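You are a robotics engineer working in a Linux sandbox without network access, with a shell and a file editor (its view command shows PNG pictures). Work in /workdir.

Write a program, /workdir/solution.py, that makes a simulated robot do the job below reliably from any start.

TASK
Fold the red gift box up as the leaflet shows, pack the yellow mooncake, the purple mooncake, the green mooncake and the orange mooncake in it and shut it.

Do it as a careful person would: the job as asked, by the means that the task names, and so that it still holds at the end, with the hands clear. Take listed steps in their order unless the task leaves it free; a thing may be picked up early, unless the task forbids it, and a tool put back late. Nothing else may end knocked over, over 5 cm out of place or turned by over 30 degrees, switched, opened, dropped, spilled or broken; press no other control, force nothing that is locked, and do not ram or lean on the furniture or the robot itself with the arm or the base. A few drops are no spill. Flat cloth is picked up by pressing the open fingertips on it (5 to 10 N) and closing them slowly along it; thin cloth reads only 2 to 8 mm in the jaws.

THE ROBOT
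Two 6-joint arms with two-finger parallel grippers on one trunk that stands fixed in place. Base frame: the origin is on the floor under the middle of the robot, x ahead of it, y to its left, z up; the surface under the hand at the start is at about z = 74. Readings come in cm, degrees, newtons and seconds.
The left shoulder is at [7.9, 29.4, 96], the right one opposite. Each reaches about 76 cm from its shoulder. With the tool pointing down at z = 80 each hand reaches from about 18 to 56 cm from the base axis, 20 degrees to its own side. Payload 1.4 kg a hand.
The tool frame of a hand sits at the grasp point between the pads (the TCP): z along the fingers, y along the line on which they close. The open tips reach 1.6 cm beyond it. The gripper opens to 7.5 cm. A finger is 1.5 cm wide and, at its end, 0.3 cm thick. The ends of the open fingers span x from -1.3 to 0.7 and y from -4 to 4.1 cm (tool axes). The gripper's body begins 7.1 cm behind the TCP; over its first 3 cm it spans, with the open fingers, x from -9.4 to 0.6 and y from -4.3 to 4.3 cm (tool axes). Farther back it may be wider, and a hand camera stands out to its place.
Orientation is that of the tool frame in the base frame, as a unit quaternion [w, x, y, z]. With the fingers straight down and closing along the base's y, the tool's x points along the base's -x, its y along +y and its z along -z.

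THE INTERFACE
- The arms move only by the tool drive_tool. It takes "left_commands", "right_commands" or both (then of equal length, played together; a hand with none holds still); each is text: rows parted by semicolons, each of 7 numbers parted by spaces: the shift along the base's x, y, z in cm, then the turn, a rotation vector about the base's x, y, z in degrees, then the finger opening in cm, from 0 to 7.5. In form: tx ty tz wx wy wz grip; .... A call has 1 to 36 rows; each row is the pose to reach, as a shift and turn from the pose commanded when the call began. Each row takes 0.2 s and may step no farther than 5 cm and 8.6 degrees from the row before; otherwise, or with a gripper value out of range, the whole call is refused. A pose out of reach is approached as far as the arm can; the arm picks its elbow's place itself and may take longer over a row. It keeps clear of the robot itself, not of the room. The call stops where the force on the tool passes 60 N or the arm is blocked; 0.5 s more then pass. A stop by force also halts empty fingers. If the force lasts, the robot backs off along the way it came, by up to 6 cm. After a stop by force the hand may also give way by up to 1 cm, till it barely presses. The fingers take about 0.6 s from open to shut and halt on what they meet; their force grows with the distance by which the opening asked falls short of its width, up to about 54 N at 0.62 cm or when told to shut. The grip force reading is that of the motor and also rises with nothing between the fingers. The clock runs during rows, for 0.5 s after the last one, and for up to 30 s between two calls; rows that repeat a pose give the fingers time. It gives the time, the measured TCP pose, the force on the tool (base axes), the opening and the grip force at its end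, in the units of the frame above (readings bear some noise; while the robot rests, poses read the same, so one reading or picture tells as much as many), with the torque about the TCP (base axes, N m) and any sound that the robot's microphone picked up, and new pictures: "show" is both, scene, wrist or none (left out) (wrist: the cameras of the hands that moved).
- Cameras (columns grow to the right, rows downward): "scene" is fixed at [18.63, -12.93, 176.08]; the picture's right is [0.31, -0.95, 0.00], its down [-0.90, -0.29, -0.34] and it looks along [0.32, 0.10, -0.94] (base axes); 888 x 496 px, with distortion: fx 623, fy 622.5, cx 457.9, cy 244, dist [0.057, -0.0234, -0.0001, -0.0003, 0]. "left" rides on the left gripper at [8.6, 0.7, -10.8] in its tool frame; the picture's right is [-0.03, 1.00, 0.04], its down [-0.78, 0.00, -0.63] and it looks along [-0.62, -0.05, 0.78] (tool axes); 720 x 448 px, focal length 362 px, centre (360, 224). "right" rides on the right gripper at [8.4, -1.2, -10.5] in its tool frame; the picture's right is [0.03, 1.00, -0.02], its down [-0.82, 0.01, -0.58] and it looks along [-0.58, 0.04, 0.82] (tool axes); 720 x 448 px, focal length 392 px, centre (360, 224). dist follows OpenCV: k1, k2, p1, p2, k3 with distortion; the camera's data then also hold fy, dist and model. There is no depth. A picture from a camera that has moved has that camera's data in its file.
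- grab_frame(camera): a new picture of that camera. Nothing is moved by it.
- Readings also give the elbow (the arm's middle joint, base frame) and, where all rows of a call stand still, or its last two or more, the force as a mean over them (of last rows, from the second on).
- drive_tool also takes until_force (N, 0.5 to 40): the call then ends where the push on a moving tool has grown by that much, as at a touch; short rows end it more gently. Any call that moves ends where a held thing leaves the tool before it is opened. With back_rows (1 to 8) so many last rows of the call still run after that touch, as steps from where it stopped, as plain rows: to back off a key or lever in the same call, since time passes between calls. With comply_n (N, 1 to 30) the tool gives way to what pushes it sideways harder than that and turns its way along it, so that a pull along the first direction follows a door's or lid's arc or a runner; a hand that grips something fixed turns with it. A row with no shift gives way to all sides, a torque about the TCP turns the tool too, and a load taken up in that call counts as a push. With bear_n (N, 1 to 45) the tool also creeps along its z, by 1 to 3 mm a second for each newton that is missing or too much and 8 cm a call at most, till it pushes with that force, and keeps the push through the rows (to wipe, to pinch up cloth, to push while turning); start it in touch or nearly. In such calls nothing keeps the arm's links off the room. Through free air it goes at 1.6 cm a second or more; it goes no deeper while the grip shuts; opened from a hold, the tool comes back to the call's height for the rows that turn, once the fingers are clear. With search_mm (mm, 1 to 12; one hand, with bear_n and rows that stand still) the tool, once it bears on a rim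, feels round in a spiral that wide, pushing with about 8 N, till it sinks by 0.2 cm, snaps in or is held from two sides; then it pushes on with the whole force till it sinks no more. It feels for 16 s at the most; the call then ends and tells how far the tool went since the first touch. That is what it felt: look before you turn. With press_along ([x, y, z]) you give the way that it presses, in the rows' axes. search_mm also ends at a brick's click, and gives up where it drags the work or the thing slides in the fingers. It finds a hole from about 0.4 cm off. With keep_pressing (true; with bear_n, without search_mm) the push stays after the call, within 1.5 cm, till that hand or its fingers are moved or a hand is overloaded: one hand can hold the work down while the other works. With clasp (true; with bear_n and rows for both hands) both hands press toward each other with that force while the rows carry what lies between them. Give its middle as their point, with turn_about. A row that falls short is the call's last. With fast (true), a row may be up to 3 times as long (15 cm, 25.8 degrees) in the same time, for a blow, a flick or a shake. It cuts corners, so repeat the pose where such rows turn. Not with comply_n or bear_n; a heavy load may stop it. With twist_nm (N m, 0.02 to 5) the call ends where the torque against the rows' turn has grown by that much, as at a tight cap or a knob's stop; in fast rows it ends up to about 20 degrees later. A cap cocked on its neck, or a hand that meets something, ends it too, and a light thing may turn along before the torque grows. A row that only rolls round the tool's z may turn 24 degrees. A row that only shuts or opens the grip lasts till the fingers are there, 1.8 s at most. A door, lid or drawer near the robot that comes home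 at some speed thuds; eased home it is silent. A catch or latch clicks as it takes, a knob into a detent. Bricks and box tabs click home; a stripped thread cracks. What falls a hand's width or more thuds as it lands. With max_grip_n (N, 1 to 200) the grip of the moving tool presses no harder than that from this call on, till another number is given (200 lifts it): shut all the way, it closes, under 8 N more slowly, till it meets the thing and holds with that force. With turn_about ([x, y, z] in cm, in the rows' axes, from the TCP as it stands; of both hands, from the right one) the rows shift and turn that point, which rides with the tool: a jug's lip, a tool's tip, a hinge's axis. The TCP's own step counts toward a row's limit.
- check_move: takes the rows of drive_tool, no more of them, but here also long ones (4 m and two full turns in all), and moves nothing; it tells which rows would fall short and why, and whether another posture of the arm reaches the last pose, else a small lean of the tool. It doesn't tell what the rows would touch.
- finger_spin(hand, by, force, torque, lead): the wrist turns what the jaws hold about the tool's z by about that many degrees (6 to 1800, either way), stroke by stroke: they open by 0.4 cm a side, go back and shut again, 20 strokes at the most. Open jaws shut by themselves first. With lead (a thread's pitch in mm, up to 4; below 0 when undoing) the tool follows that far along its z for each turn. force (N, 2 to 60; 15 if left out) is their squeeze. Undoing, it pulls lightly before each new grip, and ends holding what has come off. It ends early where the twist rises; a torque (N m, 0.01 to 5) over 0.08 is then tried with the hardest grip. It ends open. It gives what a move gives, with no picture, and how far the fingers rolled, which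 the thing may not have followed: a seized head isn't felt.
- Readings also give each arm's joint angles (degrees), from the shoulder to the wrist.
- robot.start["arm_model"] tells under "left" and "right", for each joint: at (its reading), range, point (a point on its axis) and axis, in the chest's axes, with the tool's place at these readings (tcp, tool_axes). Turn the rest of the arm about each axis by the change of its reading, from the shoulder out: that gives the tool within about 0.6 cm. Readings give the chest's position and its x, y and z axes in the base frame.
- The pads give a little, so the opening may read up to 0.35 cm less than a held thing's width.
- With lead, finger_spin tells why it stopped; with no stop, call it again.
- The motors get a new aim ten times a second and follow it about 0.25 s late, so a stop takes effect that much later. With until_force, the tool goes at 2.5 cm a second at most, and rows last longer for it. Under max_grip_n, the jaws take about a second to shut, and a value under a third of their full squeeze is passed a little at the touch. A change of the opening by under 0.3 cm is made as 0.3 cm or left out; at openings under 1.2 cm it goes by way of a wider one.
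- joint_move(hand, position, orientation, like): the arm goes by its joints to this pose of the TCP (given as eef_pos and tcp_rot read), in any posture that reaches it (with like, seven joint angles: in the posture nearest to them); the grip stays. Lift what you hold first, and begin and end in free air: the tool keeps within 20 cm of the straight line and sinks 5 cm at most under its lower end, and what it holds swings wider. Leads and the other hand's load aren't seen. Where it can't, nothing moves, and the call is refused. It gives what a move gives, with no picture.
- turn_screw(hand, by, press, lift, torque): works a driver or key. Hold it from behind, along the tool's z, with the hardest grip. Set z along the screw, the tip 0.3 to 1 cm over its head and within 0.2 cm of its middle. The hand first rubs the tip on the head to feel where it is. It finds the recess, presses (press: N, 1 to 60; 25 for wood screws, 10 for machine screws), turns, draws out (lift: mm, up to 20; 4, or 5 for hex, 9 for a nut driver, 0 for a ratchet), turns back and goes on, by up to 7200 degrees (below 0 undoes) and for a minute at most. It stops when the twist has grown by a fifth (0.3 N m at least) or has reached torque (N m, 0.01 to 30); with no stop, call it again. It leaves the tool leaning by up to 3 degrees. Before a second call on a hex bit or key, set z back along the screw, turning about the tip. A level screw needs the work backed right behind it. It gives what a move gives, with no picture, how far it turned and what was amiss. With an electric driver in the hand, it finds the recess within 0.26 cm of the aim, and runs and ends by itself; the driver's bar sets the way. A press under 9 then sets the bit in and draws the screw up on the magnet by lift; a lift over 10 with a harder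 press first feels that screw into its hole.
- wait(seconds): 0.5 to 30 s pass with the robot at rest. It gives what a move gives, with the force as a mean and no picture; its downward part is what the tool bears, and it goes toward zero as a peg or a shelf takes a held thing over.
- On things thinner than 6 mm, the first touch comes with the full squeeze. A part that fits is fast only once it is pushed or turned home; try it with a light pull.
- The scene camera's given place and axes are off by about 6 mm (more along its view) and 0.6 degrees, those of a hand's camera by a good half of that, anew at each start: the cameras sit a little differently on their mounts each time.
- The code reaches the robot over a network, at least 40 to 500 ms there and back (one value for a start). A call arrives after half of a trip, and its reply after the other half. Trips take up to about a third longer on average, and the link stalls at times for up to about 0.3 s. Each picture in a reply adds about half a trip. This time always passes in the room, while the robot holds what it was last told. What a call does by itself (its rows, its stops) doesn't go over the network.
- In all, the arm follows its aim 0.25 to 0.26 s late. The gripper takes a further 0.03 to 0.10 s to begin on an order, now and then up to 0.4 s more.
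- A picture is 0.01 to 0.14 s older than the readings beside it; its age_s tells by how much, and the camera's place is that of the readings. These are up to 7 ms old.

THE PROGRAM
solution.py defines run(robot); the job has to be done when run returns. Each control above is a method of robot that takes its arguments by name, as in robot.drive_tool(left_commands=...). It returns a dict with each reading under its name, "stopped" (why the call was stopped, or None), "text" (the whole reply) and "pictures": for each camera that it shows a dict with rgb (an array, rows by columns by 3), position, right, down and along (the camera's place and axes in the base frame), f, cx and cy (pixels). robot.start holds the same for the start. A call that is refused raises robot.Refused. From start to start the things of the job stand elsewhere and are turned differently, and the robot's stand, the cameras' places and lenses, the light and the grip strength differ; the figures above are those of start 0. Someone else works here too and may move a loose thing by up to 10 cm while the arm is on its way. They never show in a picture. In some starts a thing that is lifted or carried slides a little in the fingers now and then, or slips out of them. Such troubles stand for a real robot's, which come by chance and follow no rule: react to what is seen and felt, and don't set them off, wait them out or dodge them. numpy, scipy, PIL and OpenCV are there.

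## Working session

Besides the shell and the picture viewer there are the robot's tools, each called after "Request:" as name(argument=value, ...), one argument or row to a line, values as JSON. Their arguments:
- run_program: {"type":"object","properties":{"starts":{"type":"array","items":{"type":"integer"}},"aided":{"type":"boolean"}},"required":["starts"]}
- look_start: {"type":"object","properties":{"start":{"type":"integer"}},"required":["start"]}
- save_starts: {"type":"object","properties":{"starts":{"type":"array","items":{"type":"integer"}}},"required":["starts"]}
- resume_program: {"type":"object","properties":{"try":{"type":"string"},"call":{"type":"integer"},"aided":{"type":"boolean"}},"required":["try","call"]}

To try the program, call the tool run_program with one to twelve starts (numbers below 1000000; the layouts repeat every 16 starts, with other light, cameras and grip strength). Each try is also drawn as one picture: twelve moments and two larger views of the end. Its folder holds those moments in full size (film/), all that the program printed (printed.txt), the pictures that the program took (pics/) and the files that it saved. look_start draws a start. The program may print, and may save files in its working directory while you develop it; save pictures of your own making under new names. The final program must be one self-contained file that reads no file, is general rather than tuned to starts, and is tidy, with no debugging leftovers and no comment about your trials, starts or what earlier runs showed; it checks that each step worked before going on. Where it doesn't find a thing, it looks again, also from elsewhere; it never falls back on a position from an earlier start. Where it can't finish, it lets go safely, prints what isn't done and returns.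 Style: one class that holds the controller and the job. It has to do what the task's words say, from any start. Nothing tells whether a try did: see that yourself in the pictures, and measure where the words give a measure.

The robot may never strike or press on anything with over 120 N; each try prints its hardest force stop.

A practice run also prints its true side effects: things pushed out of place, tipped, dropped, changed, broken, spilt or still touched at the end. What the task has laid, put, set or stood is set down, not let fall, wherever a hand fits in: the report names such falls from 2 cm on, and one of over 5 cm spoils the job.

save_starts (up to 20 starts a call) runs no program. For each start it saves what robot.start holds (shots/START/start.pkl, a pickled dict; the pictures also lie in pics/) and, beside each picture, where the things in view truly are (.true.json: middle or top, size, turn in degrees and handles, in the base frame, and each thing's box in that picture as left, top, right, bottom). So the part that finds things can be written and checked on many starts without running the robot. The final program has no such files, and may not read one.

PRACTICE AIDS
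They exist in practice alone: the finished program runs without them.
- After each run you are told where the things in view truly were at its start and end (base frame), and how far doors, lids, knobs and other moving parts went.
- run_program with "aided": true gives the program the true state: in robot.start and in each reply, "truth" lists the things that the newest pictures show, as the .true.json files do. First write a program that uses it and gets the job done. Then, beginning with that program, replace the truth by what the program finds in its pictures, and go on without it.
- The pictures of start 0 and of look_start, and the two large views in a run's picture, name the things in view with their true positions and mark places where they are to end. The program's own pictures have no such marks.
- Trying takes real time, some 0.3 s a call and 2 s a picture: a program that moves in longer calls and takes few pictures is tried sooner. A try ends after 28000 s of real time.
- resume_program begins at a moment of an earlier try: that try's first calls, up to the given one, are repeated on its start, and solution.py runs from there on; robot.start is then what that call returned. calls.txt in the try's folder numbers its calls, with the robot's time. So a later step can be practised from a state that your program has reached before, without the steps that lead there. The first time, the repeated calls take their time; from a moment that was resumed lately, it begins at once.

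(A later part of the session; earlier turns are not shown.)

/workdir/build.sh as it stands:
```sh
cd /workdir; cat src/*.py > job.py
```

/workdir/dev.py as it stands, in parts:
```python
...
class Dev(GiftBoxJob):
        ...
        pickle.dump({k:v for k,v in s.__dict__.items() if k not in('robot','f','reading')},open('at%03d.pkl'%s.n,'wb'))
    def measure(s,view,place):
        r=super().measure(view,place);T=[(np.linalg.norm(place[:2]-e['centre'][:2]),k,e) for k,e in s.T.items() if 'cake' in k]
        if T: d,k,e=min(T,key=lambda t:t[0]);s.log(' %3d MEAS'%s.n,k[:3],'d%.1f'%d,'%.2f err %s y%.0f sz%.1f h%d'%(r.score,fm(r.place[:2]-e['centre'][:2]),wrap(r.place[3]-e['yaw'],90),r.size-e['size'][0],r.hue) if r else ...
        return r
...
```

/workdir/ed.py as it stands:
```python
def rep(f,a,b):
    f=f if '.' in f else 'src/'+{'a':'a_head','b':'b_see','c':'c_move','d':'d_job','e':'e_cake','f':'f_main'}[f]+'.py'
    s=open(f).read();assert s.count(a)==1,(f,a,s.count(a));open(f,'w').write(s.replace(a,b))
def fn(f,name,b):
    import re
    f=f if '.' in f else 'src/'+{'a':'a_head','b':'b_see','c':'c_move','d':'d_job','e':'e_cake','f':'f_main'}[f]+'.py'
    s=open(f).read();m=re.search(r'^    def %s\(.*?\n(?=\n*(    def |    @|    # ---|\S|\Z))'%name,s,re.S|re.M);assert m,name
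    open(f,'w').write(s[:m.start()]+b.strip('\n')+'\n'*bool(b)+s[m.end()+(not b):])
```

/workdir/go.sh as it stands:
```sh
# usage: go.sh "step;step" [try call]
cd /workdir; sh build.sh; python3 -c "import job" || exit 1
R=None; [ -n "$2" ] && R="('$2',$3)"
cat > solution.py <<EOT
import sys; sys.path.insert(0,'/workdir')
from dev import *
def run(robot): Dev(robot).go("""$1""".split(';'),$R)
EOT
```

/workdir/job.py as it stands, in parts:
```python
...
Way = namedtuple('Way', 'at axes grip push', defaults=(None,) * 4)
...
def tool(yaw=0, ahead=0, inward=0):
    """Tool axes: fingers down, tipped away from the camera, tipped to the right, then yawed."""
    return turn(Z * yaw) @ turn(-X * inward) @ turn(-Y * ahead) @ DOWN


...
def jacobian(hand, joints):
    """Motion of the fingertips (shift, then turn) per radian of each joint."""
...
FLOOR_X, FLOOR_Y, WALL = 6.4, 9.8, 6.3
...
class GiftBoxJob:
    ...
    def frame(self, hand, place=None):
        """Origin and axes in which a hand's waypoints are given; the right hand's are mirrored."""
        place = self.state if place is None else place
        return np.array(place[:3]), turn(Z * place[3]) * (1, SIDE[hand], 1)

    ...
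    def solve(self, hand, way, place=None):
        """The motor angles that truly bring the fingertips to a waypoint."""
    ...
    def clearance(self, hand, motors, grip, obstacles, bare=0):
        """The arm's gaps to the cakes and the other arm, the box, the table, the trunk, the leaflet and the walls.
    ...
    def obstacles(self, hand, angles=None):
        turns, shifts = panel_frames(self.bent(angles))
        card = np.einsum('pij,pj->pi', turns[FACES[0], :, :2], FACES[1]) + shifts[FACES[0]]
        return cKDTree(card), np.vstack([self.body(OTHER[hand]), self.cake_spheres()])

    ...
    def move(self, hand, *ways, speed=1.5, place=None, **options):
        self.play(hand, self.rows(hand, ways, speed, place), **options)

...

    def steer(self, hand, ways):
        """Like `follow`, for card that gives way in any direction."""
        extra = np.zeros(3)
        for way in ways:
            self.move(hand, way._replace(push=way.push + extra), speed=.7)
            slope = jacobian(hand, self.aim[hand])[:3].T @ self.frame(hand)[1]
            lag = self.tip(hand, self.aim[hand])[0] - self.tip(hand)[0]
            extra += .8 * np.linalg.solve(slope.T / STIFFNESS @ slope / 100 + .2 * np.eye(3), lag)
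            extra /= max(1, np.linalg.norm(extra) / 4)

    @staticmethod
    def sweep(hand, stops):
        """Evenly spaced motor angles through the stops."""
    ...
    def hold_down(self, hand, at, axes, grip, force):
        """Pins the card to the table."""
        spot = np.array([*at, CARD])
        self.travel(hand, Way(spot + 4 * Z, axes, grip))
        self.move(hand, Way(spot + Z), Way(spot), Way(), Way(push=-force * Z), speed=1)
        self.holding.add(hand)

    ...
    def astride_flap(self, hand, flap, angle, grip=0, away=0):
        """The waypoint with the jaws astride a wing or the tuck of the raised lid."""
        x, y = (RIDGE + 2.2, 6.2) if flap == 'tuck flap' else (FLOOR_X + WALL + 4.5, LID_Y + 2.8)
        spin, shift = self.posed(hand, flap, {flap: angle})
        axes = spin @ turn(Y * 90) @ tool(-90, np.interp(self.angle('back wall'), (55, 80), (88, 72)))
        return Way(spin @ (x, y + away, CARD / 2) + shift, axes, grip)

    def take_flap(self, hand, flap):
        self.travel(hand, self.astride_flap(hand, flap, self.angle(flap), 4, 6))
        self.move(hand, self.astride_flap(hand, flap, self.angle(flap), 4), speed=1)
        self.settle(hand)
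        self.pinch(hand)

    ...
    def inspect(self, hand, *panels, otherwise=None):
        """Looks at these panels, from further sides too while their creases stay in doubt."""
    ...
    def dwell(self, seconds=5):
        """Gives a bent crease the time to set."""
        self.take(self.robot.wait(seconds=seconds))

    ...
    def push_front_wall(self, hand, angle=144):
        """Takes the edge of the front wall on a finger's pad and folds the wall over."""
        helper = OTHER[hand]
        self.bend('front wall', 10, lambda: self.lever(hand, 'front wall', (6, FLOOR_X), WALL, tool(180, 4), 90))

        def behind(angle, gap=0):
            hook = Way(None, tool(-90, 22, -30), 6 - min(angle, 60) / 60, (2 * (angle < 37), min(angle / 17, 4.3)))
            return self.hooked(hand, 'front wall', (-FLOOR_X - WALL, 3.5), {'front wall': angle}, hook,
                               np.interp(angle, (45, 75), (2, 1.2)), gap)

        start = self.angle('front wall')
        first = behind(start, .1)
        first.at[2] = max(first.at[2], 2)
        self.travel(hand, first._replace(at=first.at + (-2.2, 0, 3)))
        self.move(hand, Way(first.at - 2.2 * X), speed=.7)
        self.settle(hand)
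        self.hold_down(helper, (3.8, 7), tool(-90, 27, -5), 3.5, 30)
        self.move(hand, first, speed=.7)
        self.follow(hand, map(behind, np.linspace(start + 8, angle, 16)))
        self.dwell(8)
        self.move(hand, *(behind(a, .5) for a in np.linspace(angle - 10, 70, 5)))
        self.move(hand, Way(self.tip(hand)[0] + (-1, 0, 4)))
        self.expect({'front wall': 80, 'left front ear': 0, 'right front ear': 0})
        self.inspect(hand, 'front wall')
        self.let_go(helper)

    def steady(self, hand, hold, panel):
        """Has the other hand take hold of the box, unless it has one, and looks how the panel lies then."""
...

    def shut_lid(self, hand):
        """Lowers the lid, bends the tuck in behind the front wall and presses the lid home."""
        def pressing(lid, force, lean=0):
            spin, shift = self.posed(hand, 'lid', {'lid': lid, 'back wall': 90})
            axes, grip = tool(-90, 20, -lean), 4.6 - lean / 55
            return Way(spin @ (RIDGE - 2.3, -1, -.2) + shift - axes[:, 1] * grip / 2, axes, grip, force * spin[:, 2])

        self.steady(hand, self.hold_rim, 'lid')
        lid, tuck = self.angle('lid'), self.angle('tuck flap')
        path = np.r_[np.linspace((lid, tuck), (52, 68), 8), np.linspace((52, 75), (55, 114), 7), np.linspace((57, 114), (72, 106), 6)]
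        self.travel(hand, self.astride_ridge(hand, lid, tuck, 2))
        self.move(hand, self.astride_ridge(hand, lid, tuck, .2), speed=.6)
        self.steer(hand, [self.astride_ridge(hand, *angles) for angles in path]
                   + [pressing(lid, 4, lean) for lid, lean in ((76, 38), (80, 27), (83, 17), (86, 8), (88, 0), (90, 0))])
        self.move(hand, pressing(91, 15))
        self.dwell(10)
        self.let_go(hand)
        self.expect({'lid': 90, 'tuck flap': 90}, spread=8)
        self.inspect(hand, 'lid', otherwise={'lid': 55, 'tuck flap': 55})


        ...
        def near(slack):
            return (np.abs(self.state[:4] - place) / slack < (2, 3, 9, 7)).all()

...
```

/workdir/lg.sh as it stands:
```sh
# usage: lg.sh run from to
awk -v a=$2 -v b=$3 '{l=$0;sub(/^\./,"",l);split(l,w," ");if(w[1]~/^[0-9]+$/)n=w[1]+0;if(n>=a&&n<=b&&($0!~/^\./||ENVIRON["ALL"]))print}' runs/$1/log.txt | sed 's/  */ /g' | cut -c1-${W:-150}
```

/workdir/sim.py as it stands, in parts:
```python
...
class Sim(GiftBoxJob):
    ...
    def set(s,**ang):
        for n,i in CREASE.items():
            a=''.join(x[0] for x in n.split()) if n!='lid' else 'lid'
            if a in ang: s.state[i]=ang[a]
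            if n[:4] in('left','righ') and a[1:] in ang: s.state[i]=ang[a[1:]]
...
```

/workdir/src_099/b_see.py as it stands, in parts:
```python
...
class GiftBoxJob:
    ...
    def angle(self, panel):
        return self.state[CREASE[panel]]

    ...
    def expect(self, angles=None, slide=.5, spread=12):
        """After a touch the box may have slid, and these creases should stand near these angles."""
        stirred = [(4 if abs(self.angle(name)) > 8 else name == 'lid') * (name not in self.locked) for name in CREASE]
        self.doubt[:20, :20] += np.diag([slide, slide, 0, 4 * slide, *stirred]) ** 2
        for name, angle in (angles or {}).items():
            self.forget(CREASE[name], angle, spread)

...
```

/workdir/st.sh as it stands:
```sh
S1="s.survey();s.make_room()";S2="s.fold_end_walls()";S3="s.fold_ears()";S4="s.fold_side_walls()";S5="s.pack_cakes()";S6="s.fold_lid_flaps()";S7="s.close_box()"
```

```bash
cd /workdir && python3 - <<'E'
from ed import *
rep('d',"(-FLOOR_X - WALL, 3.5), {'front wall': angle}","(-FLOOR_X - WALL, 1.8), {'front wall': angle}")
rep('d',"self.hold_down(helper, (3.8, 7), tool(-90, 27, -5), 3.5, 30)","self.hold_down(helper, (3.8, 2.2), tool(-90, 27, -5), 3.5, 30)")
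E
sh build.sh; cat > t41.py <<'E'
from sim import *
for pl in ((44,0,74,0),(47,8,74,10),(41,-8,74,-10),(46,-6,74,10),(42,6,74,-10)):
    s=Sim(pl,fw=20,bw=65);G=[]
    play=s.play
    def p(h,rows,**k):
        ob=s.obstacles(h);who=[f.name for f in traceback.extract_stack() if f.name not in('p','move')][-1]
        G.append((who[:6]+h[0],min(s.clearance(h,m,g,ob)[0] for m,g,_ in rows)));play(h,rows,**k)
    s.play=p;s.push_front_wall('left');print(pl,*['%s%.1f'%g for g in G if g[1]<4],s.warn)
E
python3 t41.py | cut -c1-400
```

```text
(44, 0, 74, 0) followl4.0 followl3.4 followl2.7 followl2.1 followl1.4 followl0.7 followl0.1 followl-0.4 followl-0.8 followl-1.2 followl-1.3 followl-1.2 push_fl-1.4 push_fl3.6 travell3.9 ['push_front_wall>follow>p l arm:0.1', 'push_front_wall>follow>p l arm:-0.4', 'push_front_wall>follow>p l arm:-0.8', 'push_front_wall>follow>p l arm:-1.2', 'push_front_wall>follow>p l arm:-1.3', 'push_front_wall>fo
(47, 8, 74, 10) followl4.0 followl3.4 followl2.7 followl2.1 followl1.4 followl0.7 followl0.1 followl-0.4 followl-0.8 followl-1.2 followl-1.3 followl-1.2 push_fl-1.4 push_fl3.6 travell3.9 ['push_front_wall>follow>p l arm:0.1', 'push_front_wall>follow>p l arm:-0.4', 'push_front_wall>follow>p l arm:-0.8', 'push_front_wall>follow>p l arm:-1.2', 'push_front_wall>follow>p l arm:-1.3', 'push_front_wall>f
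(41, -8, 74, -10) followl4.0 followl3.4 followl2.7 followl2.1 followl1.4 followl0.7 followl0.1 followl-0.4 followl-0.8 followl-1.2 followl-1.3 followl-1.2 push_fl-1.4 push_fl3.6 travell3.9 ['push_front_wall>follow>p l arm:0.1', 'push_front_wall>follow>p l arm:-0.4', 'push_front_wall>follow>p l arm:-0.8', 'push_front_wall>follow>p l arm:-1.2', 'push_front_wall>follow>p l arm:-1.3', 'push_front_wall
(46, -6, 74, 10) followl4.0 followl3.4 followl2.7 followl2.1 followl1.4 followl0.7 followl0.1 followl-0.4 followl-0.8 followl-1.2 followl-1.3 followl-1.2 push_fl-1.4 push_fl3.6 travell2.0 ['push_front_wall>follow>p l arm:0.1', 'push_front_wall>follow>p l arm:-0.4', 'push_front_wall>follow>p l arm:-0.8', 'push_front_wall>follow>p l arm:-1.2', 'push_front_wall>follow>p l arm:-1.3', 'push_front_wall>
(42, 6, 74, -10) followl4.0 followl3.4 followl2.7 followl2.1 followl1.4 followl0.7 followl0.1 followl-0.4 followl-0.8 followl-1.2 followl-1.3 followl-1.2 push_fl-1.4 push_fl3.6 travell3.8 ['push_front_wall>follow>p l arm:0.1', 'push_front_wall>follow>p l arm:-0.4', 'push_front_wall>follow>p l arm:-0.8', 'push_front_wall>follow>p l arm:-1.2', 'push_front_wall>follow>p l arm:-1.3', 'push_front_wall>
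```

```bash
cd /workdir && python3 - <<'E'
from ed import *
rep('d',"(-FLOOR_X - WALL, 1.8), {'front wall': angle}","(-FLOOR_X - WALL, P[0]), {'front wall': angle}")
rep('d',"hook = Way(None, tool(-90, 22, -30), 6","hook = Way(None, tool(-90, P[1], np.interp(angle, (70, 140), (-30, P[2]))), 6")
rep('d',"self.hold_down(helper, (3.8, 2.2), tool(-90, 27, -5), 3.5, 30)","self.hold_down(helper, P[3:5], tool(*P[5:8]), P[8], 30)")
E
sh build.sh; cat > t41.py <<'E'
from sim import *
import job
for P in ((3.5,22,-30,3.8,7,-90,27,-5,3.5),(3.5,22,-30,2.5,5.5,0,17,0,7),(3.5,22,-45,2.5,5.5,0,17,0,7),(3.5,28,-45,3,5.5,0,18,0,7),(3.5,28,-45,3,5.5,-20,18,0,7),(3.5,28,-30,3,5.5,-20,18,0,7),(3,28,-45,3.3,3,-90,35,-3,4.6),(2,28,-50,3.3,2,-90,35,-3,4.6)):
  job.P=P;print(P)
  for pl in ((44,0,74,0),(47,8,74,10),(41,-8,74,-10)):
    s=Sim(pl,fw=20,bw=65);G=[]
    play=s.play
    def p(h,rows,**k):
        ob=s.obstacles(h);who=[f.name for f in traceback.extract_stack() if f.name not in('p','move')][-1]
        G.append((min(s.clearance(h,m,g,ob)[0] for m,g,_ in rows),who[:6]+h[0]+str(len(G))));play(h,rows,**k)
        if who=='hold_down':
            for a in (60,90,120,144): s.set(fw=a);N.append(s.near(h,1.2))
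            s.set(fw=20)
    N=[];s.play=p;s.push_front_wall('left');print('   %.1f %s'%min(G),N,[w.split('>')[-2][:6]+w.split('>')[-1][1:] for w in s.warn][:3])
E
python3 t41.py | cut -c1-250
```

```text
(3.5, 22, -30, 3.8, 7, -90, 27, -5, 3.5)
   1.6 followl20 ['f:1.1 bw:0.7', 'f:1.1 bw:0.7', 'f:1.1 bw:0.7', 'f:1.1 fw:1.1 bw:0.7'] []
   1.6 followl20 ['f:1.1 bw:0.7', 'f:1.1 bw:0.7', 'f:1.1 bw:0.7', 'f:1.1 fw:1.1 bw:0.7'] []
   1.6 followl20 ['f:1.1 bw:0.7', 'f:1.1 bw:0.7', 'f:1.1 bw:0.7', 'f:1.1 fw:1.1 bw:0.7'] []
(3.5, 22, -30, 2.5, 5.5, 0, 17, 0, 7)
   1.7 followl20 ['l:0.8 rlw:0.8', 'l:0.8 rlw:0.8', 'l:0.8 rlw:0.8', 'l:0.8 rlw:0.8'] []
   1.6 followl20 ['l:0.8 rlw:0.8', 'l:0.8 rlw:0.8', 'l:0.8 rlw:0.8', 'l:0.8 rlw:0.8'] []
   1.8 followl20 ['l:0.8 rlw:0.8', 'l:0.8 rlw:0.8', 'l:0.8 rlw:0.8', 'l:0.8 rlw:0.8'] []
(3.5, 22, -45, 2.5, 5.5, 0, 17, 0, 7)
   1.8 followl19 ['l:0.8 rlw:0.8', 'l:0.8 rlw:0.8', 'l:0.8 rlw:0.8', 'l:0.8 rlw:0.8'] []
   1.8 followl19 ['l:0.8 rlw:0.8', 'l:0.8 rlw:0.8', 'l:0.8 rlw:0.8', 'l:0.8 rlw:0.8'] []
   1.8 followl19 ['l:0.8 rlw:0.8', 'l:0.8 rlw:0.8', 'l:0.8 rlw:0.8', 'l:0.8 rlw:0.8'] []
(3.5, 28, -45, 3, 5.5, 0, 18, 0, 7)
   2.7 followl20 ['l:0.5 rlw:0.5', 'l:0.5 rlw:0.5', 'l:0.5 rlw:0.5', 'l:0.5 rlw:0.5'] []
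   2.7 followl20 ['l:0.5 rlw:0.5', 'l:0.5 rlw:0.5', 'l:0.5 rlw:0.5', 'l:0.5 rlw:0.5'] []
   2.7 followl20 ['l:0.5 rlw:0.5', 'l:0.5 rlw:0.5', 'l:0.5 rlw:0.5', 'l:0.5 rlw:0.5'] []
(3.5, 28, -45, 3, 5.5, -20, 18, 0, 7)
   2.7 followl20 ['bw:0.8 l:-0.6 rbe:1.0 rlw:-0.1', 'bw:0.8 l:-0.6 rbe:1.0 rlw:-0.1', 'bw:0.8 l:-0.6 rbe:1.0 rlw:-0.1', 'fw:1.0 bw:0.8 l:-0.6 rbe:1.0 rlw:-0.1'] []
   2.7 followl20 ['bw:0.8 l:-0.6 rbe:1.0 rlw:-0.1', 'bw:0.8 l:-0.6 rbe:1.0 rlw:-0.1', 'bw:0.8 l:-0.6 rbe:1.0 rlw:-0.1', 'fw:1.0 bw:0.8 l:-0.6 rbe:1.0 rlw:-0.1'] []
   2.7 followl20 ['bw:0.8 l:-0.6 rbe:1.0 rlw:-0.1', 'bw:0.8 l:-0.6 rbe:1.0 rlw:-0.1', 'bw:0.8 l:-0.6 rbe:1.0 rlw:-0.1', 'fw:1.0 bw:0.8 l:-0.6 rbe:1.0 rlw:-0.1'] []
(3.5, 28, -30, 3, 5.5, -20, 18, 0, 7)
   2.2 followl20 ['bw:0.8 l:-0.6 rbe:1.0 rlw:-0.1', 'bw:0.8 l:-0.6 rbe:1.0 rlw:-0.1', 'bw:0.8 l:-0.6 rbe:1.0 rlw:-0.1', 'fw:1.0 bw:0.8 l:-0.6 rbe:1.0 rlw:-0.1'] []
   2.2 followl20 ['bw:0.8 l:-0.6 rbe:1.0 rlw:-0.1', 'bw:0.8 l:-0.6 rbe:1.0 rlw:-0.1', 'bw:0.8 l:-0.6 rbe:1.0 rlw:-0.1', 'fw:1.0 bw:0.8 l:-0.6 rbe:1.0 rlw:-0.1'] []
   2.2 followl20 ['bw:0.8 l:-0.6 rbe:1.0 rlw:-0.1', 'bw:0.8 l:-0.6 rbe:1.0 rlw:-0.1', 'bw:0.8 l:-0.6 rbe:1.0 rlw:-0.1', 'fw:1.0 bw:0.8 l:-0.6 rbe:1.0 rlw:-0.1'] []
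(3, 28, -45, 3.3, 3, -90, 35, -3, 4.6)
   0.4 followl20 ['f:1.0 bw:0.5', 'f:1.0 bw:0.5', 'f:1.0 bw:0.5', 'f:1.0 fw:0.2 bw:0.5'] []
   0.4 followl20 ['f:1.0 bw:0.5', 'f:1.0 bw:0.5', 'f:1.0 bw:0.5', 'f:1.0 fw:0.2 bw:0.5'] []
   0.4 followl20 ['f:1.0 bw:0.5', 'f:1.0 bw:0.5', 'f:1.0 bw:0.5', 'f:1.0 fw:0.2 bw:0.5'] []
(2, 28, -50, 3.3, 2, -90, 35, -3, 4.6)
   -0.6 followl20 ['f:1.0 bw:0.5', 'f:1.0 bw:0.5', 'f:1.0 bw:0.5', 'f:1.0 fw:0.2 bw:0.5'] ['follow l arm:0.1', 'follow l arm:-0.3', 'follow l arm:-0.5']
   -0.6 followl20 ['f:1.0 bw:0.5', 'f:1.0 bw:0.5', 'f:1.0 bw:0.5', 'f:1.0 fw:0.2 bw:0.5'] ['follow l arm:0.1', 'follow l arm:-0.3', 'follow l arm:-0.5']
   -0.6 followl20 ['f:1.0 bw:0.5', 'f:1.0 bw:0.5', 'f:1.0 bw:0.5', 'f:1.0 fw:0.2 bw:0.5'] ['follow l arm:0.1', 'follow l arm:-0.3', 'follow l arm:-0.5']
```

```bash
cd /workdir && python3 - <<'E'
from ed import *
rep('d',"(-FLOOR_X - WALL, P[0]), {'front wall': angle}","(-FLOOR_X - WALL, 3.5), {'front wall': angle}")
rep('d',"hook = Way(None, tool(-90, P[1], np.interp(angle, (70, 140), (-30, P[2]))), 6","hook = Way(None, tool(-90, 24, -30), 6")
rep('d',"self.hold_down(helper, P[3:5], tool(*P[5:8]), P[8], 30)","self.hold_down(helper, (2.2, 5.8), tool(0, 18), 7, 32)")
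rep('dev.py',"def measure(s,view,place):\n        r=super().measure(view,place)","def measure(s,view,place,*a):\n        r=super().measure(view,place,*a)")
E
. ./st.sh; sh go.sh "s.push_front_wall('left')" 111_start6 277; grep -c . runs/111_start6/calls.txt; head -2 runs/111_start6/calls.txt; grep -n "^==" runs/111_start6/log.txt
```

```text
367
1 3.1 s drive_tool
2 6.8 s drive_tool
1:== s.push_front_wall('left') from call 249 t 421.9
56:== s.bend_side_flap('left') from call 306 t 536.9
91:== s.bend_side_flap('right') from call 341 t 594.1
```

Request:
resume_program(
  try="111_start6",
  call=277,
  aided=true,
)

```text
start 6: the program ran to its end; ended at 540 s after 32 calls; force stops 0; side effects: none; picture: runs/120_start6/film.png
truly, at the start (base frame, cm): red gift box middle [45.2, 13.5, 73.2], turned -53.0 degrees; yellow mooncake middle [69.6, -20.7, 74.2], turned 40.0 degrees; red gift box inside top [45.5, 13.8, 73.4], turned -53.0 degrees; purple mooncake middle [53.0, 46.9, 74.2], turned -135.0 degrees; green mooncake middle [58.6, -10.8, 74.2], turned 88.0 degrees; orange mooncake middle [39.5, 40.7, 74.2], turned -163.0 degrees; red gift box left inner wall middle [33.1, 29.3, 73.2], turned to 0.0 degrees (shut 90.0, open 0.0); red gift box left wall top middle [35.2, 26.6, 73.2], turned to 0.0 degrees (shut 90.0, open 0.0); red gift box left outer wall middle [37.3, 23.8, 73.2], turned to 0.0 degrees (shut 90.0, open 0.0); red gift box left back ear middle [45.2, 29.1, 73.2], turned to 0.0 degrees (shut 90.0, open 0.0); red gift box left front ear middle [30.2, 17.6, 73.2], turned to -0.0 degrees (shut 90.0, open 0.0); red gift box left lid wing middle [53.6, 33.9, 73.2], turned to 0.0 degrees (shut 90.0, open 0.0)
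truly, at the end (base frame, cm): red gift box middle [45.8, 3.9, 73.2], turned -93.0 degrees; yellow mooncake middle [55.1, -34.0, 74.2], turned -6.0 degrees; red gift box inside top [46.2, 3.9, 73.4], turned -93.0 degrees; purple mooncake middle [39.2, 55.0, 74.2], turned -143.0 degrees; green mooncake middle [65.9, -29.8, 74.2], turned 1.0 degrees; orange mooncake middle [28.2, 58.1, 74.2], turned -129.0 degrees; red gift box right front ear middle [38.4, -8.1, 76.2], turned to -0.8 degrees (shut 90.0, open 0.0); red gift box right outer wall middle [45.2, -9.1, 73.2], turned to 0.0 degrees (shut 90.0, open 0.0); red gift box front wall middle [39.0, 4.2, 76.3], turned to 82.7 degrees (shut 90.0, open 0.0); red gift box right back ear middle [52.8, -8.8, 76.0], turned to 0.0 degrees (shut 90.0, open 0.0); red gift box back wall middle [53.5, 3.5, 76.1], turned to 66.0 degrees (shut 90.0, open 0.0); red gift box right lid wing middle [56.8, -7.7, 84.8], turned to 0.0 degrees (shut 90.0, open 0.0); red gift box right wall top middle [45.0, -12.6, 73.2], turned to 0.0 degrees (shut 90.0, open 0.0); red gift box lid middle [57.3, 3.3, 84.7], turned to -0.2 degrees (shut 90.0, open 0.0); red gift box right inner wall middle [44.8, -16.0, 73.2], turned to -0.0 degrees (shut 90.0, open 0.0); red gift box left front ear middle [39.6, 16.6, 76.2], turned to -0.8 degrees (shut 90.0, open 0.0)
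truly, parts that move: red gift box left inner wall turns from 90 (shut) to 0 (open) degrees: 0 at the start, 0 to 0 on the way, -0 at the end; red gift box left wall top turns from 90 (shut) to 0 (open) degrees: 0 at the start, 0 to 0 on the way, -0 at the end; red gift box left outer wall turns from 90 (shut) to 0 (open) degrees: 0 at the start, 0 to 0.1 on the way, 0 at the end; red gift box left back ear turns from 90 (shut) to 0 (open) degrees: 0 at the start, 0 to 1.1 on the way, 1 at the end; red gift box left front ear turns from 90 (shut) to 0 (open) degrees: -0 at the start, -10.8 to -0 on the way, -0.8 at the end; red gift box left lid wing turns from 90 (shut) to 0 (open) degrees: 0 at the start, 0 to 44.2 on the way, 22.7 at the end; red gift box right front ear turns from 90 (shut) to 0 (open) degrees: -0 at the start, -10.8 to 0.5 on the way, -0.8 at the end; red gift box back wall turns from 90 (shut) to 0 (open) degrees: -0 at the start, -0 to 123.3 on the way, 66 at the end
```

```bash
cd /workdir && W=130 sh lg.sh 120_start6 277 310 | head -34
```

```text
 279 push_fron l -11.2,3.7,1.9 e -0.1,0.2,-0.1 w5.7 
 280 settle l -11.0,3.4,2.1 e 0.2,-0.1,0.1 w5.7 
 281 settle l -11.0,3.4,2.1 e 0.1,-0.1,0.1 w5.7 
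 282 settle l -11.1,3.4,2.1 e 0.1,-0.1,0.1 w5.7 
 283 settle l -11.0,3.4,2.1 e 0.1,-0.1,0.1 w5.7 
 286 push_fron l -9.1,3.4,1.9 e -0.2,-0.1,-0.1 w5.7 
 287 follow l -8.7,3.5,2.5 e -0.0,0.0,-0.1 w5.4 F2.6 fw=27
 288 follow l -8.4,3.5,3.1 e -0.1,-0.0,-0.3 w5.4 F2.3 fw=34
 289 follow l -7.8,3.5,3.8 e -0.0,0.0,-0.1 w5.4 F2.9 fw=41
 290 follow l -7.2,3.5,4.5 e 0.1,0.0,-0.2 w5.2 F3.5 fw=51
 291 follow l -6.5,3.6,5.1 e 0.3,0.1,-0.2 w5.2 F3.9 fw=58
 292 follow l -6.3,3.6,5.4 e -0.0,0.1,-0.4 w5.2 F4.3 fw=60
 293 follow l -6.1,3.7,5.5 e -0.4,0.2,-0.8 w5.2 F4.8 fw=62
 294 follow l -5.6,3.8,5.8 e -0.4,0.3,-0.6 w5.2 F5.3 fw=70
 295 follow l -4.5,3.8,6.1 e -0.1,0.3,-0.4 w5.2 F5.8 box(45.8 3.9 73.2 -3 t0) fw=82
 296 follow l -3.7,3.8,6.2 e 0.0,0.3,-0.3 w5.2 F5.9 fw=92
 297 follow l -3.0,3.8,6.0 e 0.1,0.3,-0.3 w5.2 F5.9 fw=102
 298 follow l -2.5,3.7,5.9 e -0.1,0.2,-0.2 w5.2 F5.5 fw=109
 299 follow l -1.9,3.8,5.6 e -0.1,0.3,-0.3 w5.2 F5.4 fw=117
 300 follow l -1.3,3.7,5.2 e -0.0,0.2,-0.3 w5.1 F5.3 fw=127
 301 follow l -0.8,3.7,4.8 e -0.1,0.2,-0.3 w5.1 F4.8 fw=135
 302 follow l -0.6,3.8,4.5 e -0.3,0.3,-0.1 w5.1 F4.6 lfe=-8 fw=139 rfe=-8
 304 push_fron l -7.2,3.9,5.3 e -0.5,0.4,-0.5 w5.1 lfe=-1 fw=83 rfe=-1
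 305 push_fron l -8.1,3.9,9.3 e 0.0,0.0,0.0 w5.1 
 308 OBS ls 0.95 0.1,-0.7,-0.2,-0.1 fw=82 bw=64 llw=22 0.9s
 309 let_go r 0.3,6.2,7.1 e 0.2,0.1,0.2 w6.9 
END 309 t540 box(45.8 3.9 73.2 -3 t0) yel(55.1 -34.0 74.2 -6 t0) pur(39.2 55.0 74.2 -143 t0) gre(65.9 -29.8 74.2 1 t0) ora(28.2 58
```

```bash
cd /workdir && python3 - <<'E'
from ed import *
fn('c','steer','''    def steer(self, hand, ways):
        """Like `follow`, for card that gives way in any direction; the other hand holds the box against the push."""
        extra, down = np.zeros(3), self.push[OTHER[hand]] * Z
        for way in ways:
            self.move(OTHER[hand], Way(push=down - .8 * (way.push + extra) * X))
            self.move(hand, way._replace(push=way.push + extra), speed=.7)
            slope = jacobian(hand, self.aim[hand])[:3].T @ self.frame(hand)[1]
            lag = self.tip(hand, self.aim[hand])[0] - self.tip(hand)[0]
            extra += .8 * np.linalg.solve(slope.T / STIFFNESS @ slope / 100 + .2 * np.eye(3), lag)
            extra /= max(1, np.linalg.norm(extra) / 4)
        self.move(OTHER[hand], Way(push=down))
''')
rep('d','''    def shut_lid(self, hand):''','''    def open_lid(self, hand):
        """Stands the lid up again by its tuck, which has stayed outside."""
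        self.steady(hand, self.hold_rim, 'lid')
        self.take_flap(hand, 'tuck flap')
        for lid in np.linspace(self.angle('lid'), -10, 9):
            self.state[CREASE['lid']] = lid
            self.move(hand, self.astride_flap(hand, 'tuck flap', self.angle('tuck flap')), speed=.7)
        self.dwell(10)
        self.move(hand, Way(grip=3), Way(), self.astride_flap(hand, 'tuck flap', self.angle('tuck flap'), 3, 6))
        self.expect({'lid': 20})
        self.inspect(hand, 'tuck flap', 'lid')

    def shut_lid(self, hand):''')
E
. ./st.sh; sh go.sh "s.open_lid('left');s.open_lid('left');s.twist('left','tuck flap',116);s.shut_lid('left')" 102_start14 834; sed -n '/def expect/,/def find_blank/p' src/b_see.py | head -90
```

```text
    def expect(self, angles=None, slide=.5, spread=12):
        """After a touch the box may have slid, and these creases should stand near these angles."""
        stirred = [(4 if abs(self.angle(name)) > 8 else name == 'lid') * (name not in self.locked) for name in CREASE]
        self.doubt[:20, :20] += np.diag([slide, slide, 0, 4 * slide, *stirred]) ** 2
        for name, angle in (angles or {}).items():
            self.forget(CREASE[name], angle, spread)

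    def find_blank(self, views, headings):
        def expected(state):
            tip, axes = true_links(state, hand, views[-1].motors)[3]
            return project(picture, self.camera_pose(state, views[-1]), corners @ axes.T + tip).ravel()

        self.forget(JITTER[hand], 0, JITTER_SPREAD)
        seen = []
        for left, top in expected(self.state).reshape(2, 2).astype(int) - 50:
            window = bright[top:top + 115, left:left + 100]
            dark, ground = np.percentile(window[-15:], 12), np.percentile(window[:25], 30)
            _, labels = cv2.connectedComponents((window < (dark + ground) / 2).astype(np.uint8))
            rows, columns = np.nonzero(labels == 1 + np.bincount(labels[-1], minlength=2)[1:].argmax())
            if ground < 1.6 * dark or not len(rows) or rows[0] == 0 or (rows < rows[0] + 3).sum() > 30:
                return False
            seen += [left + columns[rows < rows[0] + 3].mean(), top + rows[0] - .5]
        slope = np.zeros((4, len(self.state)))
        for i in np.r_[MOUNT[hand]]:
            slope[:, i] = (expected(self.state + .1 * np.eye(len(self.state))[i]) - expected(self.state)) * 10
        miss = seen - expected(self.state)
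        weight = np.linalg.inv(slope @ self.doubt @ slope.T + np.eye(4) * 1.5)
        if miss @ weight @ miss > 25:
            return False
        gain = self.doubt @ slope.T @ weight
        self.state = self.state + gain @ miss
        self.doubt = self.doubt - gain @ slope @ self.doubt
        return True

    def find_leaflet(self, views):
        """Finds the pale printed sheet that leans on its stand: the middle of its lower edge, and its heading."""
        x, y, off = np.mgrid[10:110:2., -80:81:2., -35:36:3.5].reshape(3, -1, 21, 1)
        poses = np.array([x, y, 0 * x + self.state[2], bearing(x, y) + off])
        rim = np.array([(side, up, 0, out) for side in np.linspace(-.9, .9, 8) for up, out in ((0, -1), (1, 1))]
                       + [(side, up, side, 0) for up in np.linspace(.08, .9, 7) for side in (-1, 1)])
        spots = rim[:, :2] - .05 * rim[:, 2:], rim[:, :2] + .05 * rim[:, 2:], np.mgrid[-.75:1:.5, .15:1:.25].reshape(2, -1).T
        score = 0
        for view in views:
            pose = self.camera_pose(self.state, view)
            inner, outer, face = (project(view.picture, pose, on_leaflet(poses, part)).reshape(len(x), -1, 2) for part in spots)
            pale = np.log(cv2.medianBlur(view.picture['rgb'], 5).min(2).astype(np.float32) + 10)
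            ink = np.minimum(cv2.morphologyEx(pale, cv2.MORPH_GRADIENT, np.ones((21, 21))), .7)
            step = np.clip(sample(pale, inner) - sample(pale, outer), -.1, .3)
            for gain in ((step - .1) * sample(view.free, inner) * sample(view.free, outer),
                         .3 * (sample(ink, face) - .5) * sample(view.free, face)):
                score = score + gain.reshape(len(x), 21, -1).sum(2)
        self.leaflet = poses.reshape(4, -1)[:, score.argmax()]

    def squares(self, view, middle, span, step, sizes, headings):
        """Square tops in the colour of a cake around a point, the clearest first."""
        pose, found = self.camera_pose(self.state, view), []
        image = np.log(view.picture['rgb'].astype(np.float32) + 15)
        grid = np.moveaxis(np.mgrid[-span:span:step, -span:span:step], 0, -1)
        length, margin = 2 * int(2.2 / step) + 1, max(1.5, .17 / step)
        for heading in headings:
            points = middle + grid @ turn(Z * heading)[:, :2].T
            pixels = project(view.picture, pose, points + CAKE_HEIGHT * Z)
            top = sample(image, pixels)
            shown = (sample(view.free, pixels) > 0) & ((points - pose[0]) @ pose[1][:, 2] > 5)
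            shown = cv2.blur(shown.astype(np.float32), (int(6 / step),) * 2) > .85
            bands = cv2.blur(top, (length, 1)), cv2.blur(top, (1, length))
            for size in sizes:
                inner, outer = (np.array([np.roll(band, k * round(size / 2 / step + out), axis)
                                          for axis, band in enumerate(bands) for k in (1, -1)]) for out in (-margin, margin))
                edges = np.minimum(np.linalg.norm(inner - outer, axis=-1), 1)
                blotches = np.linalg.norm(inner - inner.mean(0), axis=-1).mean(0)
                score = (1.6 * edges.min(0) + .4 * edges.mean(0) - 2 * blotches) * shown
                for i, j in np.argwhere((score > .28) & (score == cv2.dilate(score, np.ones((length, length))))):
                    colour = np.exp(np.median(inner[:, i, j], 0)) - 15
                    hue, saturation, _ = cv2.cvtColor(colour[None, None], cv2.COLOR_RGB2HSV)[0, 0]
                    stands_out = (inner - outer)[:, i, j, 0].min() > .03
                    if (70 < hue < 340 and saturation > .2) or (14 < hue <= 70 and saturation > .45 and stands_out):
                        found.append(Square(score[i, j], np.r_[points[i, j], heading], size, hue))
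        found.sort(key=lambda square: -square.score)
        return [square for i, square in enumerate(found)
                if all(np.linalg.norm(square.place[:2] - other.place[:2]) > 4 for other in found[:i])]
```

Request:
resume_program(
  try="102_start14",
  call=834,
  aided=true,
)

```text
start 14: the program ran to its end; ended at 1595 s after 125 calls; force stops 0; side effects: none; picture: runs/121_start14/film.png
truly, at the start (base frame, cm): red gift box middle [40.5, 7.6, 73.6], turned -72.0 degrees; yellow mooncake middle [30.8, 35.0, 74.8], turned 172.0 degrees; red gift box inside top [40.9, 7.7, 73.8], turned -72.0 degrees; purple mooncake middle [48.5, 38.0, 74.8], turned -158.0 degrees; green mooncake middle [60.0, -24.8, 74.8], turned -163.0 degrees; orange mooncake middle [37.1, -24.3, 74.8], turned 81.0 degrees; red gift box left front ear middle [27.7, 16.4, 73.6], turned to -0.0 degrees (shut 90.0, open 0.0); red gift box left outer wall middle [36.4, 19.9, 73.6], turned to 0.0 degrees (shut 90.0, open 0.0); red gift box left wall top middle [35.3, 23.3, 73.6], turned to 0.0 degrees (shut 90.0, open 0.0); red gift box front wall middle [31.5, 4.6, 73.6], turned to 0.0 degrees (shut 90.0, open 0.0); red gift box left inner wall middle [34.3, 26.5, 73.6], turned to 0.0 degrees (shut 90.0, open 0.0); red gift box right front ear middle [35.5, -7.1, 73.6], turned to -0.0 degrees (shut 90.0, open 0.0); red gift box left back ear middle [45.6, 22.3, 73.6], turned to 0.0 degrees (shut 90.0, open 0.0); red gift box back wall middle [49.6, 10.6, 73.6], turned to -0.0 degrees (shut 90.0, open 0.0); red gift box right outer wall middle [44.6, -4.7, 73.6], turned to 0.0 degrees (shut 90.0, open 0.0); red gift box right wall top middle [45.7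, -8.0, 73.6], turned to 0.0 degrees (shut 90.0, open 0.0)
truly, at the end (base frame, cm): red gift box middle [48.8, 3.8, 73.6], turned -79.0 degrees; yellow mooncake middle [44.9, 7.6, 75.1], turned 101.0 degrees; red gift box inside top [49.2, 3.8, 73.8], turned -79.0 degrees; green mooncake middle [46.9, -0.8, 75.1], turned -169.0 degrees; orange mooncake middle [52.7, 0.7, 75.1], turned 11.0 degrees; red gift box right outer wall middle [50.6, -5.9, 76.8], turned to 89.6 degrees (shut 90.0, open 0.0); red gift box right inner wall middle [50.5, -5.2, 76.8], turned to 88.9 degrees (shut 90.0, open 0.0); red gift box right wall top middle [50.5, -5.6, 79.9], turned to 90.5 degrees (shut 90.0, open 0.0); red gift box front wall middle [42.6, 2.6, 76.8], turned to 91.1 degrees (shut 90.0, open 0.0); red gift box right lid wing middle [50.0, -4.6, 81.5], turned to 96.5 degrees (shut 90.0, open 0.0); red gift box left lid wing middle [46.9, 12.0, 81.5], turned to 96.9 degrees (shut 90.0, open 0.0); red gift box left wall top middle [47.0, 13.1, 80.0], turned to 88.5 degrees (shut 90.0, open 0.0); red gift box tuck flap middle [42.1, 2.5, 86.0], turned to 50.6 degrees (shut 90.0, open 0.0); red gift box left outer wall middle [47.0, 13.4, 76.8], turned to 89.6 degrees (shut 90.0, open 0.0); red gift box left inner wall middle [47.1, 12.7, 76.9], turned to 90.9 degrees (shut 90.0, open 0.0); red gift box lid middle [49.8, 4.0, 83.4], turned to 55.3 degrees (shut 90.0, open 0.0)
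truly, parts that move: red gift box left front ear turns from 90 (shut) to 0 (open) degrees: -0 at the start, -5 to 149.7 on the way, 89.6 at the end; red gift box left outer wall turns from 90 (shut) to 0 (open) degrees: 0 at the start, -0.1 to 91.5 on the way, 89.6 at the end; red gift box left wall top turns from 90 (shut) to 0 (open) degrees: 0 at the start, 0 to 91.9 on the way, 88.5 at the end; red gift box front wall turns from 90 (shut) to 0 (open) degrees: 0 at the start, 0 to 137.2 on the way, 91.1 at the end; red gift box left inner wall turns from 90 (shut) to 0 (open) degrees: 0 at the start, 0 to 132.6 on the way, 90.9 at the end; red gift box right front ear turns from 90 (shut) to 0 (open) degrees: -0 at the start, -5 to 149.5 on the way, 89.6 at the end; red gift box left back ear turns from 90 (shut) to 0 (open) degrees: 0 at the start, 0 to 140.9 on the way, 89.6 at the end; red gift box back wall turns from 90 (shut) to 0 (open) degrees: -0 at the start, -0 to 110.2 on the way, 89.2 at the end
```

```bash
cd /workdir && W=130 sh lg.sh 121_start14 834 1000 | grep -v "steer r\|settle" | sed 's/lfe=.*row=89//' | head -80
```

```text
 835 travel l -6.4,12.4,10.9 e -0.6,0.2,-2.0 w4.0 LIM46 
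 836 take_flap l -5.4,6.1,12.9 e 0.5,-0.0,0.1 w4.0 LIM46 
 841 squeeze l -6.6,5.9,12.9 e -0.7,-0.3,0.0 w0.3 LIM46 box(44.6 2.6 74.8 2 t7) tf=36 lid=63
 842 open_lid l -6.6,5.8,12.8 e -0.8,-0.4,-0.0 w0.2 LIM46 
 843 open_lid l -5.6,5.6,14.9 e -0.8,-0.7,0.4 w0.2 LIM4 box(44.3 2.7 74.7 5 t6) tf=49 lid=51
 844 open_lid l -4.3,5.4,16.6 e -0.7,-0.8,0.5 w0.2 LIM4 box(43.9 2.4 74.4 7 t4) tf=55 lid=40
 845 open_lid l -2.2,5.6,17.9 e -0.1,-0.6,0.5 w0.2 LIM4 box(43.7 1.8 74.0 11 t2) tf=62 lid=26
 846 open_lid l -0.7,5.9,18.6 e -0.2,-0.3,0.1 w0.2 box(43.8 1.5 73.9 12 t1) lid=18
 847 open_lid l 1.1,5.7,19.5 e -0.2,-0.5,0.1 w0.2 box(44.0 1.6 74.1 11 t3) tf=60 lid=12
 848 open_lid l 3.0,5.6,20.2 e -0.3,-0.6,0.3 w0.2 box(44.3 1.6 74.3 10 t4) lid=6
 849 open_lid l 5.0,5.7,20.8 e -0.2,-0.5,0.5 w0.2 box(45.5 2.1 74.5 10 t5) tf=53 lid=3
 850 open_lid l 7.2,5.7,21.0 e -0.0,-0.5,0.6 w0.2 box(45.9 2.2 74.6 8 t5) lid=-4
 852 open_lid l 7.7,11.8,21.1 e 0.6,-0.4,0.8 w3.0 box(46.8 2.3 73.6 5 t0) tf=51 lid=12
 855 OBS ls 0.79 -0.4,0.3,-0.2,0.6 fw=89 bw=89 lid=11 tf=54?(51) lfe=90 lbe=90 llw=95 low=89 lwt=87 liw=93 rfe=90 rbe=90 rlw=96 ro
 858 OBS ls 0.87 -0.1,0.2,-0.2,0.4 fw=89 bw=89 lid=12 tf=53  
== s.open_lid('left') from call 858 t 1457.3
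 860 take_flap l 2.4,5.9,19.5 e 0.1,-0.3,-0.3 w4.0 
 865 squeeze l 2.2,6.1,19.7 e -0.1,-0.1,-0.1 w0.2 
 866 open_lid l 2.2,6.1,19.7 e -0.1,-0.1,-0.1 w0.2 
 867 open_lid l 2.7,6.1,19.8 e -0.3,-0.1,-0.1 w0.2 lid=9
 868 open_lid l 3.2,6.2,20.0 e -0.4,-0.0,-0.1 w0.2 
 869 open_lid l 3.8,6.2,20.0 e -0.5,0.0,-0.2 w0.2 lid=4
 870 open_lid l 4.4,6.2,20.2 e -0.5,0.0,-0.1 w0.2 lid=2
 871 open_lid l 5.2,6.2,20.2 e -0.3,0.0,-0.2 w0.2 lid=-2
 872 open_lid l 6.0,6.3,20.2 e -0.3,0.1,-0.2 w0.2 lid=-5
 873 open_lid l 6.6,6.2,20.3 e -0.3,0.0,-0.1 w0.2 lid=-7
 874 open_lid l 7.2,6.3,20.3 e -0.3,0.1,-0.0 w0.2 lid=-10
 876 open_lid l 7.4,12.4,20.8 e -0.1,0.2,0.5 w3.0 box(47.0 3.8 73.6 9 t0) lid=5
 879 OBS ls 0.78 -0.1,0.1,-0.2,-0.3 fw=89 bw=89 lid=5 tf=52 
== s.twist('left','tuck flap',116) from call 879 t 1491.2
 881 take_flap l 4.0,6.1,19.9 e 0.1,-0.1,-0.2 w4.0 
 886 squeeze l 3.8,6.2,20.1 e -0.0,0.0,-0.0 w0.2 
 887 twist l 3.5,5.2,18.6 e -0.3,-1.0,0.7 w0.3 LIM46 box(48.1 4.6 74.5 2 t5) tf=101 lid=14
 889 twist l 3.5,5.9,19.5 e -0.1,-0.3,-0.1 w0.2 LIM46 box(47.3 3.6 73.6 9 t0) tf=65 lid=6
 890 twist l 3.6,12.1,19.8 e -0.0,-0.1,0.2 w3.0 
 893 OBS ls 0.78 -0.2,0.1,-0.2,0.1 fw=89 bw=89 lid=5 tf=66? lfe=90 lbe=90 llw=101?(97) low=89 lwt=87 liw=93 rfe=90 rbe=90 rlw=95 r
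 896 OBS ls 0.81 -0.1,0.2,-0.2,0.1 fw=89 bw=89 lid=5 tf=65  r
== s.shut_lid('left') from call 896 t 1522.0
 897 travel l 5.2,0.5,20.6 e 0.1,0.2,-0.9 w5.0 LIM3 
 898 shut_lid l 5.1,-1.0,20.1 e 0.3,-0.2,-0.0 w5.0 LIM3 tf=70
 900 steer l 4.9,-1.3,19.9 e 0.0,-0.3,-0.1 w5.0 LIM3 tf=69
 902 steer l 2.9,-0.9,18.7 e -0.4,0.1,-0.7 w5.0 tf=67 lid=20
 904 steer l 1.6,-0.7,18.0 e -0.1,0.3,-0.6 w5.0 lid=23
 906 steer l 0.3,-0.9,17.3 e -0.0,0.1,-0.4 w5.0 lid=28
 908 steer l -1.0,-1.0,16.3 e -0.0,0.0,-0.3 w5.0 lid=34
 910 steer l -1.8,-0.9,15.6 e 0.3,0.1,0.2 w5.0 lid=38
 912 steer l -3.3,-1.0,13.8 e -0.2,0.0,-0.3 w5.0 lid=46
 914 steer l -4.1,-0.9,12.8 e -0.2,0.1,-0.1 w5.0 lid=51
 916 steer l -3.7,-0.8,12.7 e 0.1,0.2,-0.1 w4.8 tf=78
 918 steer l -3.8,-0.8,12.5 e -0.1,0.2,0.0 w4.8 
 920 steer l -3.7,-0.9,12.3 e -0.0,0.1,0.0 w4.5 tf=86
 922 steer l -3.4,-0.9,12.3 e 0.3,0.1,0.2 w4.5 tf=92
 924 steer l -2.3,-1.5,12.8 e 1.2,-0.5,0.9 w4.1 box(48.5 3.5 73.6 11 t0)
 926 steer l -2.6,-1.5,12.4 e 0.8,-0.5,0.7 w3.8 
 928 steer l -2.7,-1.4,12.2 e 0.6,-0.4,0.6 w3.8 lid=54
 930 steer l -2.8,-1.4,11.9 e 0.6,-0.4,0.7 w3.8 
 932 steer l -3.3,-1.5,11.4 e 0.4,-0.5,0.7 w3.8 tf=91 lid=58
 934 steer l -4.0,-1.4,9.9 e 0.0,-0.4,-0.3 w3.8 tf=87 lid=65
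 936 steer l -4.3,-1.3,9.1 e -0.1,-0.3,-0.5 w3.8 tf=84 lid=69
 938 steer l -4.3,-1.0,8.7 e 0.1,-0.0,-0.4 w3.8 lid=71
 940 steer l -4.5,-1.0,8.2 e 0.1,0.0,-0.3 w3.8 lid=73
 942 steer l -6.1,-0.3,6.4 e -1.1,0.7,-1.7 w3.8 tf=64 lid=84
 944 steer l -6.4,-0.2,6.5 e -0.9,0.8,-1.2 w4.1 tf=60
 946 steer l -6.4,-0.4,6.7 e -0.7,0.6,-0.7 w4.4 
 948 steer l -6.3,-0.5,6.9 e -0.3,0.5,-0.3 w4.4 
 950 steer l -6.4,-0.5,7.2 e -0.4,0.5,0.0 w4.7 
 952 steer l -6.4,-0.6,7.1 e -0.3,0.4,0.3 w4.7 tf=55
 954 shut_lid l -6.4,-0.4,6.7 e -0.3,0.6,0.1 w4.7 tf=40 lid=87
 956 let_go l -6.2,0.3,14.3 e 0.2,-0.3,-0.2 w4.7 tf=51 lid=55
 959 OBS ls 0.77 0.2,-0.1,-0.2,-1.8 fw=89 bw=90 lid=55 tf=90? lfe=90 lbe=90 llw=98? low=89 lwt=87 liw=93 rfe=90 rbe=90 rlw=99? row
END 959 t1594 box(48.8 3.8 73.6 11 t0) yel[-3.1 4.5 1.5] pur[2.8 3.9 1.5] gre[-2.7 -4.2 1.5] ora[3.2 -3.8 1.5] rfe=90 row=90 riw=8
```

```bash
cd /workdir; W=130 sh lg.sh 121_start14 896 935 | grep "steer r" | head -20; ls runs/121_start14/film | head -20; ls runs/121_start14/pics | grep png | tr '\n' ' ' | tail -c 400
```

```text
 899 steer r -12.9,13.4,0.5 e -4.0,3.1,-6.4 w3.0 tf=80 lid=9 bw=89
 901 steer r -12.8,13.4,0.5 e -4.0,3.1,-6.4 w3.0 tf=80 lid=11
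 903 steer r -12.9,13.3,0.5 e -4.0,3.0,-6.4 w3.0 
 905 steer r -12.8,13.3,0.5 e -4.0,3.0,-6.4 w3.0 
 907 steer r -12.8,13.3,0.5 e -3.9,3.0,-6.4 w3.0 
 909 steer r -12.8,13.2,0.5 e -3.9,3.0,-6.4 w3.0 
 911 steer r -12.8,13.3,0.5 e -3.9,3.0,-6.4 w3.0 
 913 steer r -12.8,13.2,0.5 e -3.9,3.0,-6.4 w3.0 
 915 steer r -12.8,13.2,0.5 e -3.9,3.0,-6.4 w3.0 tf=69
 917 steer r -12.9,13.3,0.5 e -4.0,3.0,-6.4 w3.0 
 919 steer r -12.9,13.3,0.5 e -4.1,3.0,-6.4 w3.0 tf=82
 921 steer r -13.0,13.3,0.5 e -4.1,3.0,-6.4 w3.0 tf=90
 923 steer r -13.0,13.3,0.5 e -4.2,3.0,-6.4 w3.0 box(48.0 3.5 73.6 10 t0)
 925 steer r -13.0,13.3,0.5 e -4.2,3.0,-6.4 w3.0 
 927 steer r -13.0,13.3,0.5 e -4.2,3.0,-6.4 w3.0 
 929 steer r -13.0,13.3,0.5 e -4.1,3.0,-6.4 w3.0 tf=96
 931 steer r -12.9,13.3,0.5 e -4.1,3.0,-6.4 w3.0 
 933 steer r -12.9,13.3,0.5 e -4.1,3.0,-6.4 w3.0 
 935 steer r -12.9,13.3,0.5 e -4.1,3.0,-6.4 w3.0 
00_0s.png
01_51s.png
02_97s.png
03_191s.png
04_305s.png
05_489s.png
06_676s.png
07_836s.png
08_1035s.png
09_1416s.png
10_1491s.png
11_1595s.png
1023_left.png 1024_scene.png 899_scene.png 919_left.png 920_scene.png 922_left.png 923_scene.png 943_left.png 944_scene.png 957_left.png 958_scene.png 960_left.png 961_scene.png 
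```

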